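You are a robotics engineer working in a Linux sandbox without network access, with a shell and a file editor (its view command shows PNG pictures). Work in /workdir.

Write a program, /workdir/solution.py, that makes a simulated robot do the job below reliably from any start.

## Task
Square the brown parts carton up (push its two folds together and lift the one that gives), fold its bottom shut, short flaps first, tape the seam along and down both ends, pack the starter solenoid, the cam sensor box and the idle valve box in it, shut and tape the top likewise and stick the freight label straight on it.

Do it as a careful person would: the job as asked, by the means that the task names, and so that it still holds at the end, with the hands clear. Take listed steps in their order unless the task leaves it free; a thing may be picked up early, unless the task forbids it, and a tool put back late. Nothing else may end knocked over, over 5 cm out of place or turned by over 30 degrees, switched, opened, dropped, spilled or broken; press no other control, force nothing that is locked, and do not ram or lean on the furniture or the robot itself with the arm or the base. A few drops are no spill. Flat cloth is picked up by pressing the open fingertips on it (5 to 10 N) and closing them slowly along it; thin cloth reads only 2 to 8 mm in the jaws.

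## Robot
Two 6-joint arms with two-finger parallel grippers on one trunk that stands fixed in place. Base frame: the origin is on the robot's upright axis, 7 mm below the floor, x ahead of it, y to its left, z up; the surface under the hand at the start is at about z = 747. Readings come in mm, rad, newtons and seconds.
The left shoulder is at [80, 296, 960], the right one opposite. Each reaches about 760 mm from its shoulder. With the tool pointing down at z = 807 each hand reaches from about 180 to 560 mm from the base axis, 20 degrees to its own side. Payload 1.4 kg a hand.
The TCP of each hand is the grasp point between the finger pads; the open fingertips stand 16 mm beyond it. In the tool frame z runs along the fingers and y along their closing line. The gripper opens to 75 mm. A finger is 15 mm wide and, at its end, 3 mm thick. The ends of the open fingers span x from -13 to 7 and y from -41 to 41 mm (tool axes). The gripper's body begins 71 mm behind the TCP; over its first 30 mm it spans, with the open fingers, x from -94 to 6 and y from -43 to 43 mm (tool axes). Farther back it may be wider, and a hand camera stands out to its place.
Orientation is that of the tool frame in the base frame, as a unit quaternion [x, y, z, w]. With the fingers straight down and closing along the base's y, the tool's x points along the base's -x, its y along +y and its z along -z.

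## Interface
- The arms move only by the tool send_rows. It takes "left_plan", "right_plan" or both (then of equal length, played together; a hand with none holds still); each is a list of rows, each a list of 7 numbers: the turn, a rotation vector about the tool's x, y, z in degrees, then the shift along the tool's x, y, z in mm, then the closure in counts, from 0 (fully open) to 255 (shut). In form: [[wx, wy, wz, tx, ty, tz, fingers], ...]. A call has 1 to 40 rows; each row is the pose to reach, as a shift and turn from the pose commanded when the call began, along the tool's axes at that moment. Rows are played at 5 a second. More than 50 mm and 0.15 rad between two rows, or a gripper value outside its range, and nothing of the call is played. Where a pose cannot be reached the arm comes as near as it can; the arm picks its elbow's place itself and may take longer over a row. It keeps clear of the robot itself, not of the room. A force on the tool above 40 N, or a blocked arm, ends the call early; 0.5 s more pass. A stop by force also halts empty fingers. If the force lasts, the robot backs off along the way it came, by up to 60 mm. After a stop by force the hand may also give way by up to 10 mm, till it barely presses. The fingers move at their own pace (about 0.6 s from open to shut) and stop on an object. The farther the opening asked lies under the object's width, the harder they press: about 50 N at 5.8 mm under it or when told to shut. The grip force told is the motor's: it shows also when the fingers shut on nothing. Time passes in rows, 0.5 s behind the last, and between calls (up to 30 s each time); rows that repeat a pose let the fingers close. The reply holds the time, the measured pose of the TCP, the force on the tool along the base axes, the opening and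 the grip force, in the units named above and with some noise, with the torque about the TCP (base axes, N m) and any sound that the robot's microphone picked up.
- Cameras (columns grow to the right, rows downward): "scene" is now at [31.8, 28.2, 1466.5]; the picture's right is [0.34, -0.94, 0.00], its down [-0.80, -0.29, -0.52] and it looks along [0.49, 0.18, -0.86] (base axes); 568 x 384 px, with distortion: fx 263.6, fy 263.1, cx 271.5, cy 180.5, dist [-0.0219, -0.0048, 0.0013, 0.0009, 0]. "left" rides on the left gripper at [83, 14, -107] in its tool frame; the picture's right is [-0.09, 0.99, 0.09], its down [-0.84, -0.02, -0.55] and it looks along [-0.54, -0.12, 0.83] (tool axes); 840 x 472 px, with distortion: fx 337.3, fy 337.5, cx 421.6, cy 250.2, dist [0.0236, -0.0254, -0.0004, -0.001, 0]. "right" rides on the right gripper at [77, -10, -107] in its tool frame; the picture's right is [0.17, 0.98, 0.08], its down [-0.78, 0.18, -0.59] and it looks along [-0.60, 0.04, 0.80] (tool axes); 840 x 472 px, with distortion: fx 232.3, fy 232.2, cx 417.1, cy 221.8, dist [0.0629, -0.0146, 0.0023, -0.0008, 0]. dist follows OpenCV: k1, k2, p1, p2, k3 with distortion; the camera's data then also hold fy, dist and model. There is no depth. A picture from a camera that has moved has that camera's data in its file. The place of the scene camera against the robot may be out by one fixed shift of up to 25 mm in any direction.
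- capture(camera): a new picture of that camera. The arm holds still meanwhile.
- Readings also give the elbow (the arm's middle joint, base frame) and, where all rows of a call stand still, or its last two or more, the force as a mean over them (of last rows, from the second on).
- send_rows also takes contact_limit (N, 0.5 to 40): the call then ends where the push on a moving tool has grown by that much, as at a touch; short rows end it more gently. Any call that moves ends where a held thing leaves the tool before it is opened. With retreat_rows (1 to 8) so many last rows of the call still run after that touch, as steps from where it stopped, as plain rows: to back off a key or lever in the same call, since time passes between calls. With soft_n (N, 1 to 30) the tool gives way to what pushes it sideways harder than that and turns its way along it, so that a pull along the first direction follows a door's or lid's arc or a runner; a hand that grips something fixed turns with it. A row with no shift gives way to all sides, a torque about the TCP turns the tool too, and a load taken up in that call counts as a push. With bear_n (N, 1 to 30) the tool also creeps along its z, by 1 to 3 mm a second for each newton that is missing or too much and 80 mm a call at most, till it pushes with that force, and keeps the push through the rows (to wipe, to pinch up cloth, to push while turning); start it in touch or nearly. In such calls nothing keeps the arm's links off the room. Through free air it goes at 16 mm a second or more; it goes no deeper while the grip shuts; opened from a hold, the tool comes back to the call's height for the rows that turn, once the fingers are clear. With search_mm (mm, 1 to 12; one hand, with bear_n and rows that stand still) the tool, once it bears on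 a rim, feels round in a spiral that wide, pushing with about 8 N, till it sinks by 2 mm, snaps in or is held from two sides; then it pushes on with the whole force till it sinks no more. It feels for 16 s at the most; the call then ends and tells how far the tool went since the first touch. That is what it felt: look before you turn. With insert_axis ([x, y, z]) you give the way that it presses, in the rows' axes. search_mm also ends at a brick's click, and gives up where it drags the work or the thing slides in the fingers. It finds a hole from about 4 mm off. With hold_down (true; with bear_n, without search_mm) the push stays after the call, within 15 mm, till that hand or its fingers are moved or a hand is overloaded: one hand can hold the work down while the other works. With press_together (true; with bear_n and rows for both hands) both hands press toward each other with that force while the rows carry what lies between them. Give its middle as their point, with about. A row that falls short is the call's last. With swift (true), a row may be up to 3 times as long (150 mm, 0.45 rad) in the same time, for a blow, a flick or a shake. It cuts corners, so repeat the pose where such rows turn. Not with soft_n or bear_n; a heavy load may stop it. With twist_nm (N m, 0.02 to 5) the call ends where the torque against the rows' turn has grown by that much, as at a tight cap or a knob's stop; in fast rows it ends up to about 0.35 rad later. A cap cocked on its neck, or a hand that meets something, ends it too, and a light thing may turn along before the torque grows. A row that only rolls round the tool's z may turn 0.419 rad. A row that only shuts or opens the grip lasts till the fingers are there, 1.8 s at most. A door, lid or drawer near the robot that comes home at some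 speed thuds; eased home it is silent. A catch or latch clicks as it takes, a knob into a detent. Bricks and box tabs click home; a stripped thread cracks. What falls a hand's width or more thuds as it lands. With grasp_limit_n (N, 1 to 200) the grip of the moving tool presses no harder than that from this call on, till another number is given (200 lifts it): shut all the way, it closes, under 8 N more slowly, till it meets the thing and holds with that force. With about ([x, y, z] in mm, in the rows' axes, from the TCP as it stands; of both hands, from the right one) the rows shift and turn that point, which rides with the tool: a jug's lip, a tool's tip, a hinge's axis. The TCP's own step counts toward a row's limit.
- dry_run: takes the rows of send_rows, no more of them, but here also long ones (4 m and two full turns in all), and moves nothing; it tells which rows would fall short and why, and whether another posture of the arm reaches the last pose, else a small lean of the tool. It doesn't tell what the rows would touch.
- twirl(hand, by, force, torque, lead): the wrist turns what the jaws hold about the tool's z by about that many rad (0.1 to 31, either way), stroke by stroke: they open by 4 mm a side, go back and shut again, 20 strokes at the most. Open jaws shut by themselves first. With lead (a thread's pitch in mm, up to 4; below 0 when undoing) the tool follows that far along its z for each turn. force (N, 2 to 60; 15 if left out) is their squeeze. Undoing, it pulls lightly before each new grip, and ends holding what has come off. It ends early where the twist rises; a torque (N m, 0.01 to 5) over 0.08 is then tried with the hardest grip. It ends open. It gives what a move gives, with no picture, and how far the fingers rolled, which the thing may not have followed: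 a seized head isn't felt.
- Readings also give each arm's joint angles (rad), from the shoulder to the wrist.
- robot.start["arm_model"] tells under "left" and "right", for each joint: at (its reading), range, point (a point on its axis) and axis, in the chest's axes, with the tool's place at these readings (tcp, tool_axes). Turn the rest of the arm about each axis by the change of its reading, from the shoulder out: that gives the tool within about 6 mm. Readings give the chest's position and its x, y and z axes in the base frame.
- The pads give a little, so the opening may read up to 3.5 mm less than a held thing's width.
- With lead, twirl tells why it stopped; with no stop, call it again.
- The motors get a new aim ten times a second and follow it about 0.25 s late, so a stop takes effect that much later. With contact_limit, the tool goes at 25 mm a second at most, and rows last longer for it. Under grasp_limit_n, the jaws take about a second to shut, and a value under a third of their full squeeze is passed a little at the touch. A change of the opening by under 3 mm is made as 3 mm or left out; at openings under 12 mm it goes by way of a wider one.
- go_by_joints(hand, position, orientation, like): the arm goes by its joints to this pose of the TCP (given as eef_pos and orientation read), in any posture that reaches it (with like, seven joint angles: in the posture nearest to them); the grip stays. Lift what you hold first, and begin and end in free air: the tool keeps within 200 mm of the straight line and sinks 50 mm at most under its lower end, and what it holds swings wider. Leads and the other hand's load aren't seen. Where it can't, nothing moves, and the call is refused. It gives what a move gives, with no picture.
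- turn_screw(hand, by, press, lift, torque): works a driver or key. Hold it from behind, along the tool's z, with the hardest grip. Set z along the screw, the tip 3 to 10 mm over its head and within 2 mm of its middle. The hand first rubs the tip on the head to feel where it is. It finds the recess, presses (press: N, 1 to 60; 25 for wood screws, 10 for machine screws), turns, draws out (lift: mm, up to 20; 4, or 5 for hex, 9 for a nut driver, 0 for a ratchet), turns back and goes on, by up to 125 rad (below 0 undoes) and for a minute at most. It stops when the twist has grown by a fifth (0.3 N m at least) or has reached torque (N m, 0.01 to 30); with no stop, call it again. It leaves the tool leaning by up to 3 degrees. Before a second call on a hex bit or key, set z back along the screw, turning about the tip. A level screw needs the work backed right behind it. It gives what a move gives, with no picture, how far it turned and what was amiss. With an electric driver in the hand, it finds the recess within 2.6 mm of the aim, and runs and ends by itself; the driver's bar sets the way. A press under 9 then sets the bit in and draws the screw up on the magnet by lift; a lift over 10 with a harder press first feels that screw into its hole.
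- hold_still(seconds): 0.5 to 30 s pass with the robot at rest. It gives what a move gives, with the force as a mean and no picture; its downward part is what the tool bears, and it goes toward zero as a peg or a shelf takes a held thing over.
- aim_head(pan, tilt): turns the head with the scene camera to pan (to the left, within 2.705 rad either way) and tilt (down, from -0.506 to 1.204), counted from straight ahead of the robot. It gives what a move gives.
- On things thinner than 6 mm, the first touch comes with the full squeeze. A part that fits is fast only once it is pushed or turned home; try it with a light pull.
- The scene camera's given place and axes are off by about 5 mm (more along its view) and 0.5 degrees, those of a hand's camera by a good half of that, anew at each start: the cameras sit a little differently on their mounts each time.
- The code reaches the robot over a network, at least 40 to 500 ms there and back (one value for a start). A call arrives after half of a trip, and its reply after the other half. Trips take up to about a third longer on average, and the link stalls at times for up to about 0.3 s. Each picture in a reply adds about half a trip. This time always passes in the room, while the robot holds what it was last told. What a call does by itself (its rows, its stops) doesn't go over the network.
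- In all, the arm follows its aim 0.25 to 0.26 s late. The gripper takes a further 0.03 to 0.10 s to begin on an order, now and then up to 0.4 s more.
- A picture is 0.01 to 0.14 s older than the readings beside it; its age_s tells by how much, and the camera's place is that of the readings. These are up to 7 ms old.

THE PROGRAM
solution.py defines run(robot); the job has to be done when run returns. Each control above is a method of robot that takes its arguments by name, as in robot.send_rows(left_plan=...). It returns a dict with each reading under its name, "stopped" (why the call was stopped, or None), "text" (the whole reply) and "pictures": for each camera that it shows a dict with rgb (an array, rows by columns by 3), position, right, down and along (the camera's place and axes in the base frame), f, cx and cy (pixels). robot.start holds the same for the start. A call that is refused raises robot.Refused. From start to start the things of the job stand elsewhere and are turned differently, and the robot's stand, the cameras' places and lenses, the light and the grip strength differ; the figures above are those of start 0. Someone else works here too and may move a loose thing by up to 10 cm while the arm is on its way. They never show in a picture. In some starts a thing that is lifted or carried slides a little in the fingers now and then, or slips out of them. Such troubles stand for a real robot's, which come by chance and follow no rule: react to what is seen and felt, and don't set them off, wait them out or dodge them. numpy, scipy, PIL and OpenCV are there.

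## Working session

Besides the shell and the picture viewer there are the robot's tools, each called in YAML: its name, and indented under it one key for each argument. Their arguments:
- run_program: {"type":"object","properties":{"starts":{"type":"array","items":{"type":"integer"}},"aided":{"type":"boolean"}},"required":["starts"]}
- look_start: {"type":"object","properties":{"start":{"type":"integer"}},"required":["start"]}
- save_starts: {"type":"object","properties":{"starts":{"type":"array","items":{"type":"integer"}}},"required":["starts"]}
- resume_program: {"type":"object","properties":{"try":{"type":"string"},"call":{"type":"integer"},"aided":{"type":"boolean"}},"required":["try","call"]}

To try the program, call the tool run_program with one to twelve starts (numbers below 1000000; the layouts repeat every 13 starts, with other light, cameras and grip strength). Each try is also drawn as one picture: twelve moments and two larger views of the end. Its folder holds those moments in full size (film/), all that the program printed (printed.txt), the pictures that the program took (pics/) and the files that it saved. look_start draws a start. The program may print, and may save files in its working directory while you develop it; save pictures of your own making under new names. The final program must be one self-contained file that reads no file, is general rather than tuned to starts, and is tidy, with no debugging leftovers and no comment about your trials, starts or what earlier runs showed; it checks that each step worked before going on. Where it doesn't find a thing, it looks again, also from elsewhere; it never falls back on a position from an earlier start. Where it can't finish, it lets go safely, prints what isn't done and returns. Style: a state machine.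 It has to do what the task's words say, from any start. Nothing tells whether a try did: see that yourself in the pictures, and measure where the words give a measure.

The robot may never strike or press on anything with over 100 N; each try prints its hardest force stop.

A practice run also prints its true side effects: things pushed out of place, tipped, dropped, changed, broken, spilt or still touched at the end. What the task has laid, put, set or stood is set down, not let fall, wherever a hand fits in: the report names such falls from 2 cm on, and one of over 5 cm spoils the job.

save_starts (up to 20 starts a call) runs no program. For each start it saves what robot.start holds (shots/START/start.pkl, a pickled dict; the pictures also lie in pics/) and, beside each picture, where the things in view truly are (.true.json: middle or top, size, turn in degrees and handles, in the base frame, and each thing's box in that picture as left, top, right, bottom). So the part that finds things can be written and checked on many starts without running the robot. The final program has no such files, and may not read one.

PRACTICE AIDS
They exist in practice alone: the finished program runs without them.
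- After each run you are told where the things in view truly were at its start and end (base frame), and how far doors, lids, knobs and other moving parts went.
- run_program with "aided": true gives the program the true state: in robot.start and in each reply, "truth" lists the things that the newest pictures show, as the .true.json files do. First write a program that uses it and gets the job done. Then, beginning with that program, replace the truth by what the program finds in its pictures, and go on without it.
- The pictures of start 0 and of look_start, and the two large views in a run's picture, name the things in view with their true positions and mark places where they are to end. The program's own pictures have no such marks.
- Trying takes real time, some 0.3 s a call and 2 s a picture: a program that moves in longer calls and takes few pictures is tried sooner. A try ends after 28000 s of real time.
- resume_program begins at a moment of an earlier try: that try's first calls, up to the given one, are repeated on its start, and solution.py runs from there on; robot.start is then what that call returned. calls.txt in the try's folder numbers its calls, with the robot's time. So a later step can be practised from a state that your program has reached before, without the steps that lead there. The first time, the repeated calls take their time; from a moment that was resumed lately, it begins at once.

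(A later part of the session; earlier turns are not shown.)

```bash
cd /workdir; ls runs | tail -5; wc -l src/*.py; cat runs/079_start8/log.txt | head -80
```

```text
078_start7
078_start9
079_start0
079_start6
079_start8
    99 src/calib.py
   310 src/find.py
   261 src/fold.py
   251 src/job.py
    68 src/label.py
   142 src/lib0.py
   108 src/model.py
   126 src/pack.py
   141 src/plan.py
   196 src/rig.py
   142 src/see.py
   272 src/tape.py
    76 src/top.py
    71 src/turn.py
    53 src/vis0.py
  2316 total
== 0 calibrate 0 0 s cpu 0
== 45 find_things 0 86 s cpu 9
46  locate leaflet [696 -252 3] 1.0 0.4 T[776 -247 865 -92 0]
46  locate gun [482 -464 -20] 1.0 0.93 T[470 -464 761 -20 0]
46  locate feeder [564 138 22] 1.0 0.54 T[549 137 808 -69 0]
46  locate idle valve box [430 137 106] 0.99 0.78 T[412 137 757 110 0]
46  locate cam sensor box [323 148 -134] 0.98 0.89 T[309 148 752 46 0]
46  locate starter solenoid [334 284 -115] 0.98 0.69 T[320 281 756 68 0]
== 46 square 0 86 s cpu 10
46  place settle [385 -203 -112] 7
46 drag [385 -203 -112]
52  seen 0 [385 -203 -96] d [0 0 16] 2 [0 0 0 0] [96] |  |[378 -123 734] y-96 t0
52 drag [385 -203 -112]
58  seen 0 [385 -203 -96] d [0 0 16] 2 [0 0 0 0] [94] |  |[378 -123 734] y-96 t0
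58 drag [385 -203 -112]
64  seen 0 [385 -203 -96] d [0 0 16] 2 [0 0 0 0] [96] |  |[379 -123 734] y-96 t0
64 drag [385 -203 -112]
70  seen 0 [385 -203 -96] d [0 0 16] 2 [0 0 0 0] [96] |  |[379 -123 734] y-96 t0
70 drag [385 -203 -112]
76  seen 0 [385 -203 -96] d [0 0 16] 2 [0 0 0 0] [94] |  |[379 -123 734] y-96 t0
!! 76 the carton does not come to where the hands can work on it @ settle<square<step<run
== 76 square 1 164 s cpu 20
77  seen 0 [386 -203 -96] d [1 0 0] 2 [0 0 0 0] [95] |  |[379 -123 734] y-96 t0
77  place settle [406 -223 -112] 7
77 drag [406 -223 -112]
83  seen 0 [399 -213 -100] d [-7 10 12] 2 [0 0 0 0] [93] |  |[398 -134 734] y-100 t0
83 drag [406 -223 -112]
89  seen 0 [400 -213 -100] d [-6 10 12] 2 [0 0 0 0] [91] |  |[398 -134 734] y-100 t0
89 drag [406 -223 -112]
95  seen 0 [400 -214 -101] d [-5 9 11] 2 [0 0 0 0] [93] |  |[400 -135 734] y-101 t0
95 drag [406 -223 -112]
101  seen 0 [401 -215 -101] d [-5 8 11] 2 [0 0 0 0] [93] |  |[401 -135 734] y-101 t0
101 drag [406 -223 -112]
107  seen 0 [402 -216 -101] d [-4 7 10] 2 [0 0 0 0] [92] |  |[403 -137 734] y-102 t0
!! 107 the carton does not come to where the hands can work on it @ settle<square<step<run
END 107 square 239 s cpu 29
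```

```bash
cd /workdir; cat src/job.py
```

```text
class Job:
    """The state machine. A state does one step, checks it, and is entered again after a trouble."""
    STEPS = {"calibrate": "finding the arms' and the cameras' errors",
             "find_things": "finding the things",
             "square": "squaring the carton up",
             "stand": "standing the carton bottom up",
             "fold_bottom_short": "folding the short bottom flaps",
             "fold_bottom_long": "folding the long bottom flaps",
             "tape_bottom": "taping the bottom",
             "turn_over": "turning the carton over",
             "pack": "packing the parts",
             "fold_top_short": "folding the short top flaps",
             "fold_top_long": "folding the long top flaps",
             "tape_top": "taping the top",
             "stick_label": "sticking the label on",
             "put_gun_back": "putting the tape gun back"}
    TRIES = 5

    def __init__(self, robot):
        self.rig, self.troubles = Rig(robot), (Failed, robot.Refused)
        self.state, self.tries = "calibrate", 0
        self.gun, self.feeder, self.parts, self.packed = Gun(), Feeder(), new_parts(), []
        self.carton = self.before = self.gun_home = self.label = None

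    def look(self, *others):
        return relook(self.rig, self.carton, *others)

    def work(self, action, *args):
        """Does something to the carton, and makes sure by a look that it has taken."""
        self.before = self.carton.at(self.carton.K)
        action(self.rig, self.carton, *args)
        if self.look(self.before):
            raise Failed("the carton looks as it did before")

    def settle(self, move, rooms, poses):
        """Moves the carton, in as many goes as it takes, to one of the poses at which rooms(carton) are wide."""
        if min(rooms(self.carton)) > 12:
            return
        goal, best = roomiest(poses, lambda K: rooms(self.carton.at(K)), 16)
        for go in range(5):
            if min(rooms(self.carton)) > max(min(best - 2, 12) - 2 * go, 0):
                return
            move(self.rig, self.carton, goal)
            self.look()
        raise Failed("the carton does not come to where the hands can work on it")

    def poses_round(self, middle, *offsets):
        return [self.carton.placed(*place) for place in places_round(vec(*middle), *offsets)]

    def find(self, thing):
        if not seek_all_over(self.rig, thing):
            raise Failed(f"the {thing.name} is nowhere to be seen")

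    def calibrate(self):
        self.rig.swing(**PARK)
        self.rig.robot.aim_head(pan=-0.1, tilt=1.05)
        calibrate(self.rig)
        self.rig.room = fixtures(self.rig.table)
        return "find_things"

    def find_things(self):
        rig = self.rig
        sight = survey(rig)
        seek(rig, Leaflet(), *sight)
        if not seek(rig, self.gun, *sight):
            self.find(self.gun)
        self.carton, self.gun_home = find_flat_carton(rig, *sight), self.gun.P
        for thing in (self.feeder, *self.parts[::-1]):
            if not seek(rig, thing, *sight):
                self.find(thing)
        return "square"

    def square(self):
        rig, carton = self.rig, self.carton
        if carton.square < 10:
            shifts = places_round(np.zeros(3), range(-100, 101, 20), range(-100, 101, 20), range(-40, 41, 8))
            self.settle(drag, squaring_rooms(rig, carton), [carton.shifted(*shift) for shift in shifts])
        if carton.square < 70:
            square_up(rig, carton)
            self.look(*[opened(rig, front_of(carton), angle) for angle in (2, 25, 55)])
        if carton.square < 70:
            raise Failed("the carton has not stayed open")
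        return "stand"

    def stand(self):
        if self.carton.K[2, 2] < 0.5:
            self.work(carry, *standing_places(self.rig))
        return "fold_bottom_short"

    def fold_bottom_short(self):
        for side in SHORT_SIDES:
            if self.carton.bottom[side] < 15:
                self.work(bend, BOTTOM, side)
            if self.carton.bottom[side] < 70:
                self.work(tuck, side)
        return "fold_bottom_long"

    def fold_long(self, end, move):
        poses = self.poses_round((498, -105, 143), range(-60, 41, 20), range(-60, 61, 20), range(-14, 15, 7))
        for side in LONG_SIDES:
            if self.carton.flaps(end)[side] < 15:
                self.settle(move, lambda there: taping_rooms(self.rig, there, end), poses)
                self.work(bend, end, side)
        for side in LONG_SIDES:
            self.work(push_down, end, side)

    def fold_bottom_long(self):
        self.fold_long(BOTTOM, carry)
        return "tape_bottom"

    def tape(self, end):
        rig, gun = self.rig, self.gun
        if self.tries:
            self.find(gun)
        for _ in range(3):
            if taping_grasp_room(rig, gun.P) < 6:
                move_gun(rig, gun, gun_stand(rig, gun))
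        self.work(tape, gun, end)

    def tape_bottom(self):
        self.tape(BOTTOM)
        return "turn_over"

    def turn_over(self):
        rig, carton = self.rig, self.carton
        if carton.K[2, 2] > 0.5:
            poses = self.poses_round((395, -75, -5), range(-40, 21, 20), range(-80, 41, 20), (-10, 0, 10))
            self.settle(drag, lambda there: rolling_rooms(rig, there, self.parts), poses)
        if carton.K[2, 2] > -0.5:
            Ks, ways, room = roll_choices(rig, carton)
            if room <= 0:
                raise Failed("the hands have no room to turn the carton over")
            self.before = carton.at(Ks[len(Ks) // 2])
            roll_over(rig, carton, Ks, ways)
            if self.look(self.before, carton.at(Ks[0])):
                raise Failed("the carton has slipped from the fingers")
        return "pack"

    def pack(self):
        rig = self.rig
        if len(self.packed) == len(self.parts):
            return "fold_top_short"
        part = self.parts[len(self.packed)]
        if self.tries:
            self.find(part)

        def plan(takes):
            return way_in(rig, self.carton, part, self.packed, takes)

        G, way, room = plan(lambda G: pick_room(rig, part, part.P, G)[0])
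        if pick_room(rig, part, part.P, G[None])[0][0] < 12 or room < 4:
            wanted, _, best = plan(lambda G: np.full(len(G), 99))
            if pick_room(rig, part, part.P, wanted[None])[0][0] < 12:
                restage(rig, part, wanted)
                G, way, room = plan(lambda G: pick_room(rig, part, part.P, G)[0])
        if room < -6:
            raise Failed(f"the {part.name} has no way into the carton")
        put_in(rig, self.carton, part, G, way)
        self.packed.append(part)
        self.look()
        return "pack"

    def fold_top_short(self):
        rig, carton = self.rig, self.carton
        if carton.top[1::2].max() < 15:
            poses = self.poses_round((445, -105, -75), range(-40, 41, 20), range(-60, 41, 20), (-10, 0, 5))
            self.settle(tow, lambda there: latching_rooms(rig, there), poses)
            for side in SHORT_SIDES:
                if carton.top[side] < 15:
                    self.work(bend, TOP, side)
                if carton.top[side] < 45:
                    self.work(push_down, TOP, side)
            self.work(latch)
        return "fold_top_long"

    def fold_top_long(self):
        self.fold_long(TOP, tow)
        return "tape_top"

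    def tape_top(self):
        self.tape(TOP)
        return "stick_label"

    def stick_label(self):
        if self.label is None:
            if self.tries:
                self.find(self.feeder)
            self.label = lay_label(self.rig, self.carton, self.feeder)
        self.look()
        rub_label(self.rig, self.label)
        self.look()
        return "put_gun_back"

    def put_gun_back(self):
        rig, gun = self.rig, self.gun
        for _ in range(3):
            if apart(gun.P, self.gun_home) > 30:
                move_gun(rig, gun, self.gun_home)
        park(rig)
        self.find(gun)
        if np.linalg.norm((gun.P - self.gun_home)[:3, 3]) > 30 or apart(gun.P, self.gun_home) > 90:
            raise Failed("the tape gun does not lie as it did")
        return "done"

    def withdraw(self):
        """Sets down what the hands hold, lets go, and parks the arms."""
        rig = self.rig
        for hand, arm in rig.arms.items():
            if arm.seat is not None and rig.opening(hand) > 1.2:
                seat = arm.seat
                if apart(rig.tool(hand), seat) > 70:
                    back_off(rig, hand)
                    travel(rig, hand, pose(45 * UP) @ seat, skip=("carton",) * (arm.weight == 0))
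                rig.move(speed=60, rest=2, **{hand: seat})
            arm.take()
            if np.abs(rig.joints(hand) - PARK[hand]).max() > 0.1:
                rig.grip(options={"grasp_limit_n": 200}, **{hand: closure(rig.opening(hand) + 20)})
                back_off(rig, hand)
            for thing in rig.things.values():
                if thing.name not in rig.room and hand == thing.hand:
                    thing.lay(rig, thing.P)
            park(rig, hand)

    def step(self):
        """Runs the present state once. False when it has failed too often."""
        try:
            if self.tries and self.carton is not None:
                self.withdraw()
                self.look(*[self.before] * (self.before is not None))
            self.state, self.tries, self.before = getattr(self, self.state)(), 0, None
        except self.troubles as trouble:
            print(f"Trouble in {self.STEPS[self.state]}: {trouble}.")
            self.tries += 1
        return self.tries < self.TRIES

    def run(self):
        while self.state != "done":
            if not self.step():
                return self.give_up()
        print("The carton is packed, taped and labelled.")

    def give_up(self):
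        try:
            self.withdraw()
        except self.troubles as trouble:
            print(f"The hands could not be drawn clear: {trouble}.")
        print("Not done: " + ", ".join(list(self.STEPS.values())[list(self.STEPS).index(self.state):]) + ".")


def run(robot):
    Job(robot).run()
```

```bash
cd /workdir; cat src/fold.py
```

```text
TIP, BACK = vec(-1, 0, 16), pose(-45 * UP)
BOTTOM, TOP = 1, -1
SHORT_SIDES, LONG_SIDES = (0, 2), (1, 3)
# The angle between the walls and the push on the folds, as the carton is squared up and its creases are broken.
SQUARING = ((2, 4), (6, 6), (6, 24), (10, 22), (15, 18), (22, 13), (30, 9), (45, 6), (60, 5), (75, 4), (90, 4), (100, 4),
            (110, 4))


def behind_tips():
    balls = hand_balls(0.0)
    return balls[balls[:, 2] < -5]


def front_of(carton):
    """The x, y and yaw of the wall on which the carton lies."""
    return vec(*wall(carton.K, 3, carton.square)[:2, 3], heading(carton.K[:3, 0]))


def opened(rig, front, square):
    return Carton(lying(rig.table, *front, square), square)


def fold_push(rig, front, hand, angle, force):
    """The axes of a hand's fingertips, and their push: the left stops one fold, the right lifts the one that gives."""
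    F = pose([*front[:2], rig.table], rot(UP, front[2])) @ pose(-LENGTH / 2 * X)
    u, v = F[:3, 0], F[:3, 1]
    stop, fold = apply(F, [-3, 0, 0]), apply(F, [LENGTH + WIDTH * cosd(angle) + 1, 0, WIDTH * sind(angle) + 3])
    across, depth = unit(fold - stop), min(9 + 0.15 * angle, 18)
    if hand == "left":
        return pose(stop, frame(rot(v, -np.clip(angle - 70, 33, 42)) @ -UP, -u)), force * (across @ u) * u - 2 * UP, stop
    R = frame(rot(v, -np.clip(0.35 * (angle - 30), 0, 25)) @ -UP, -u)
    return tip_at(fold, R, (0, 3 + 0.2 * depth, -depth)), -force * across, fold


def squaring_hold(rig, front, hand):
    """The tool's pose in its fingertips' axes, leaning along the fold as the arm needs it, and the room that leaves."""
    choices = [(aside, lean, roll) for aside in (0, -20, 20) for lean in range(-42, 43, 7) for roll in (0, 180)]
    tools = np.array([tip_at(aside * X, rot(Y, lean) @ rot(UP, roll), TIP) for aside, lean, roll in choices])
    frames = np.array([fold_push(rig, front, hand, angle, 0)[0] for angle in (0, 0, 0, 60, 100, 140, 110)])
    frames[[0, 1, -1], :3, 3] += np.outer([70, 0, 25], UP) - np.outer([11, 11, 25], SIDE[hand] * rot(UP, front[2]) @ X)
    ways = frames[None] @ tools[:, None]
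    above = (moved(ways[:, 2], behind_tips()) @ vec(0, 0, 1, -1)).min(1) - frames[2, 2, 3]
    spare = np.minimum(leeway(rig, hand, ways, ("carton", "bench", "arm"), 0), np.minimum(4 * above, 22))
    best = np.argmax(spare - [0.15 * abs(aside) + 0.12 * abs(lean) for aside, lean, _ in choices])
    return tools[best], spare[best]


def squaring_rooms(rig, carton):
    """A function that yields the rooms for squaring up the flat carton somewhere else and standing it on end from there."""
    G, room = flap_pinches(Carton(np.eye(4), 86), BOTTOM)
    goals, start, clear = standing_places(rig), carton.K, min(footing(rig, carton.boxes()), 8)
    ends = {h: np.minimum(3 * room, np.max([pinch_room(rig, h, K, G) for K in goals], 0)) for h in HANDS}

    def rooms(there):
        front = front_of(there)
        yield min(footing(rig, opened(rig, front, angle).boxes()) for angle in (2, 120, 140)) + 5
        yield footing(rig, carton.boxes(blend(start, there.K, 0.5))) - clear + 14
        yield min(on_bench(rig, *apply(there.K, reach * X)[:2]) for reach in (-195, 195)) - 15
        for hand in HANDS:
            yield squaring_hold(rig, front, hand)[1]
        yield max(np.minimum(end[end > 8], pinch_room(rig, h, lying(rig.table, *front, 86), G[end > 8])).max(initial=-50)
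                  for h, end in ends.items()) - 4

    return rooms


def square_up(rig, carton):
    """Pushes the carton's two folds together, and on past square so that it stays open."""
    front, start = front_of(carton), max(carton.square - 15, 0)
    u, holds = rot(UP, front[2]) @ X, {h: squaring_hold(rig, front, h)[0] for h in HANDS}

    def keys(hand, stages):
        return [pushing(T @ holds[hand], *push) for T, *push in (fold_push(rig, front, hand, *stage) for stage in stages)]

    first = {h: pose(-11 * SIDE[h] * u) @ keys(h, [(start - 1.8, 0)])[0][0] for h in HANDS}
    travel(rig, "left", pose(70 * UP) @ first["left"], SHUT, rest=0)
    reach_for_carton(rig, "right", pose(70 * UP) @ first["right"], SHUT)
    rig.move(rest=2, left=pushing(first["left"], -UP), right=first["right"])
    rig.move(speed=80, **{h: keys(h, [stage for stage in SQUARING if stage[0] > start]) for h in HANDS})
    carton.become(rig, opened(rig, front, SQUARING[-1][0]))
    rig.move(rest=0, left=pose(25 * (UP - u)) @ rig.aim("left"))
    park(rig, "left")
    rig.move(speed=80, rest=15, right=keys("right", ((125, 4), (140, 4))))
    rig.move(speed=80, right=keys("right", [(angle, 0) for angle in range(140, 60, -15)]))
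    carton.become(rig, opened(rig, front, 86))


def drag(rig, carton, goal, down=7.0):
    """Slides the flat or shut carton over the bench by the open fingertips on its top, clear of a tape."""
    R = np.array([rot(UP, roll) @ rot(Y, tilt) @ frame(-UP, Y) for roll in range(0, 360, 15) for tilt in range(-40, 41, 10)])
    top = rig.table + 2 * (carton.K[2, 3] - rig.table)
    level = [pose([*K[:2, 3], top], rot(UP, heading(K[:3, 0]))) for K in (carton.K, goal)]
    ways = np.array([blend(*level, s) for s in np.linspace(0, 1, 5)])[None] @ tip_at(np.zeros(3), R, TIP)[:, None]
    hand, way = handiest(rig, ways, 75, 30, "the carton's top is out of reach", -20 * R[:, 2, 2], skip=("carton", "arm", "bench"))
    up = pose(35 * UP)
    force, moment = sliding(carton.K, goal, down + 1.5)
    reach_for_carton(rig, hand, up @ way[0], OPEN)
    rig.move(speed=80, rest=2, **{hand: [way[0], pushing(way[0], -down * UP)]
                                  + [(T, np.r_[force - down * UP, 0.7 * moment]) for T in way[1:]]})
    rig.move(speed=80, **{hand: [way[-1], up @ way[-1]]})
    carton.become(rig, carton.at(goal))


def sliding(K, goal, weight):
    """The force and the moment that it takes to slide a carton of that weight from K toward the goal."""
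    twist = np.r_[(goal - K)[:2, 3], 75 * math.radians(wrap(heading(goal[:3, 0]) - heading(K[:3, 0])))]
    twist *= 0.25 * weight / max(np.linalg.norm(twist), 8)
    return vec(*twist[:2], 0), 0.075 * twist[2] * UP


def flap_pinches(carton, end, sides=range(4)):
    """Tool poses, in the carton's axes, that pinch a flap by its free edge, and the room that each leaves."""
    G = np.array([hinge(np.eye(4), side, end, carton.square) @ turn(Y, -carton.flaps(end)[side])
                  @ pose([0, s * ((WIDTH, LENGTH)[side % 2] / 2 - 34), FLAP - 14], rot(X, lean) @ frame(-UP, face * X))
                  for side in sides for s in np.linspace(-1, 1, 7) for lean in range(-60, 61, 10) for face in (1, -1)])
    room = box_gap(moved(np.stack([G, G @ BACK], 1), hand_balls(40)), carton.boxes(np.eye(4))).min(1)
    return G[room > 3], room[room > 3]


def pinch_room(rig, hand, K, G):
    return leeway(rig, hand, np.stack([K @ G @ BACK, K @ G, pose(45 * UP) @ K @ G], 1), ("carton", "arm"), 40)


def pinch(rig, hand, T):
    reach_for_carton(rig, hand, T @ BACK, closure(40))
    rig.move(speed=80, **{hand: T})
    rig.grip(**{hand: SHUT})
    if not 1.2 < rig.opening(hand) < 9:
        raise Failed("the fingers missed a flap")


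def unpinch(rig, hand, width):
    rig.grip(**{hand: closure(width)})
    rig.move(**{hand: rig.aim(hand) @ BACK})


def standing_places(rig):
    """Poses of the carton standing bottom up, clear of the things."""
    def at(x, y, yaw):
        return pose([x, y, rig.table + HEIGHT / 2 + FLAP], rot(UP, yaw))

    def rooms(place):
        return footing(rig, carton_boxes(at(*place))) - 15, on_bench(rig, *place[:2]) - 110

    return [at(*roomiest(places_round(vec(440, -110, yaw), (0, 15, 30), (0, -20, -40), 0), rooms, 15)[0])
            for yaw in (90, 105, 120, 135)]


def carry(rig, carton, *goals):
    """Pinches a bottom flap that is not yet folded and sets the carton down at the handiest of the goals."""
    G, room = flap_pinches(carton, BOTTOM, np.flatnonzero(carton.bottom < 15))
    best = (0,)
    for hand in HANDS:
        first = np.minimum(pinch_room(rig, hand, carton.K, G), 3 * room)
        for goal in goals:
            both = np.minimum(first, pinch_room(rig, hand, goal, G))
            best = max(best, (both.max(), hand, goal, G[np.argmax(both)]), key=lambda b: b[0])
    if not best[0]:
        raise Failed("no flap of the carton is within reach")
    _, hand, goal, G = best
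    arm, up = rig.arms[hand], pose((25 if carton.K[2, 2] > 0.5 else 45) * UP)
    pinch(rig, hand, carton.K @ G)
    arm.take(outline_balls(carton.boxes(inv(G)), 5.0), seat=carton.K @ G)
    rig.move(**{hand: up @ carton.K @ G})
    travel(rig, hand, up @ goal @ G, skip=("carton",))
    rig.move(speed=60, rest=2, **{hand: goal @ G})
    arm.take()
    carton.become(rig, carton.at(goal))
    unpinch(rig, hand, 40)


def without_flap(carton, end, side):
    angles = [None if s == side else a for s, a in enumerate(carton.flaps(end))]
    return carton_boxes(carton.K, *((angles, carton.top) if end == BOTTOM else (carton.bottom, angles)))


def rest_angle(fold):
    """The angle to which a flap springs back."""
    return 0.6 * fold - 6


def crease_ways(carton, end, side, angles):
    """Tool poses that pinch a flap, twist the carton square and fold the flap through those angles; their room."""
    half = (WIDTH / 2 - 44, LENGTH / 2 - 19)[side % 2]
    places = np.array([pose([0, s, FLAP - 12], rot(X, lean) @ frame(-UP, face * X)) for face in (1, -1)
                       for s in np.linspace(-half, half, 7) for lean in range(-90, 91, 10)])
    start = carton.flaps(end)[side]
    stages = [(carton.square, start)] + [(89, max(angle, start)) for angle in angles]
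    ways = np.array([hinge(carton.K, side, end, w) @ turn(Y, -a) for w, a in stages])[None] @ places[:, None]
    own = box_gap(moved(ways[:, 1:], hand_balls(14)), without_flap(carton, end, side)).min(1)
    return ways, np.minimum(own, box_gap(moved(ways[:, 0], hand_balls(40)), carton.boxes()))


def bend_plan(rig, carton, end, side):
    """The room, the hand, the angle and the way for breaking a flap's crease."""
    best = (-np.inf,)
    for fold in ((54, 46), (78, 70, 62))[side % 2]:
        ways, own = crease_ways(carton, end, side, np.linspace(0, fold, 4))
        for hand in HANDS:
            spare = np.minimum(leeway(rig, hand, ways, ("carton", "arm"), 14), 3 * own)
            spare = np.minimum(spare, 100 * rig.margin(hand, ways[:, [0, 3]] @ BACK).min(1) + 8)
            best = max(best, (spare.max(), hand, fold, ways[np.argmax(spare)]), key=lambda b: b[0])
        if best[0] > 12:
            break
    return best


def bend(rig, carton, end, side):
    """Pinches a flap, twists the carton square by it, and breaks its crease."""
    room, hand, fold, way = bend_plan(rig, carton, end, side)
    if room <= 0:
        raise Failed("a flap is out of reach")
    pinch(rig, hand, way[0])
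    press = (2.8, 5.0)[side % 2]
    rig.move(speed=90, rest=2, **{hand: [pushing(T, -share * press * UP, carton.K[:3, 3])
                                         for T, share in zip(way[1:], (0.35, 0.75, 0.95, 1))]})
    rig.move(speed=120, **{hand: [way[3], blend(way[2], way[3], 0.6)]})
    carton.square = max(carton.square, 88.0)
    carton.become(rig, carton.folded(end, side, rest_angle(fold)))
    unpinch(rig, hand, 20)


def tuck(rig, carton, side, reach=48.0):
    """Pushes a bent short bottom flap down with one open finger; the jaws then over-fold it, so that it stays."""
    H, start = hinge(carton.K, side, BOTTOM, carton.square), carton.bottom[side]
    angles = np.r_[start - 22, np.linspace(start, 135, 7)]
    tips = np.array([apply(turn(Y, -a), [3, 0, reach]) for a in angles])
    tips = np.vstack([tips[0] + 45 * UP, tips])
    R = np.array([rot(X, lean) @ frame(-UP, face * X) for lean in range(-30, 31, 6) for face in (1, -1)])
    tools = np.concatenate([tip_at(s * Y + 39 * X, R, TIP) for s in range(-50, 51, 10)])
    ways = H @ pose(tips)[None] @ tools[:, None]
    own = box_gap(moved(ways, hand_balls(75)), without_flap(carton, BOTTOM, side)).min(1)
    hand, way = handiest(rig, ways, 75, 3 * own, "a short flap is out of reach")
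    reach_for_carton(rig, hand, way[0], OPEN)
    rig.move(speed=70, rest=2, **{hand: [pushing(T, -np.interp(a - start, (0, 30), (0, 5)) * UP, apply(H, tip))
                                         for T, a, tip in zip(way[1:], angles, tips[1:])]})
    for width in (55, 38, 24):
        depth = math.sqrt(reach ** 2 - min(width - 7, 34) ** 2)
        T = pose(H[:3, :3] @ (vec(3 - width / 2, 0, -depth) - tips[-1] - 39 * X)) @ way[-1]
        rig.move(speed=60, rest=2, grips={hand: closure(width)}, **{hand: pushing(T, -3 * UP)})
    rig.move(speed=70, grips={hand: closure(50)}, **{hand: [way[-1], way[-3], pose(70 * UP) @ way[-3]]})
    carton.become(rig, carton.folded(BOTTOM, side, rest_angle(157)))


def push_down(rig, carton, end, side):
    """Pushes a bent flap down with the shut fingertips: a long one till it is shut, a short one on to the parts."""
    H, start = hinge(carton.K, side, end), carton.flaps(end)[side]
    fold, reach, press = ((114, 56, 4), (89, 62, 6.5))[side % 2]
    angles, direction = np.r_[start - 24, np.linspace(start, fold, 6)], unit(-UP - 0.3 * H[:3, 0])
    tips = pose([apply(H @ turn(Y, -a), [2, 0, reach]) for a in angles])
    ways = tips[None] @ tip_at(np.zeros(3), attitudes(direction, 40, 10, 20), TIP)[:, None]
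    own = np.min([box_gap(moved(ways[:, k], behind_tips()), carton.folded(end, side, max(a, start)).boxes())
                  for k, a in enumerate(angles)], 0)
    ways = np.concatenate([pose(40 * UP) @ ways[:, :1], ways, pose(60 * UP) @ ways[:, 2:3]], 1)
    hand, (above, *way, away) = handiest(rig, ways, 0.0, np.minimum(3 * own + 6, 25), "a flap is out of reach",
                                         5 * ways[:, 0, :3, 2] @ direction)
    reach_for_carton(rig, hand, above, SHUT)
    rig.move(speed=70, rest=2, **{hand: [pushing(T, -np.interp(a - start, (0, 30), (0, press)) * UP)
                                         for T, a in zip(way, angles)]})
    rig.move(speed=90, **{hand: [way[-1], way[-3], away]})
    carton.become(rig, carton.folded(end, side, rest_angle(fold)))
```

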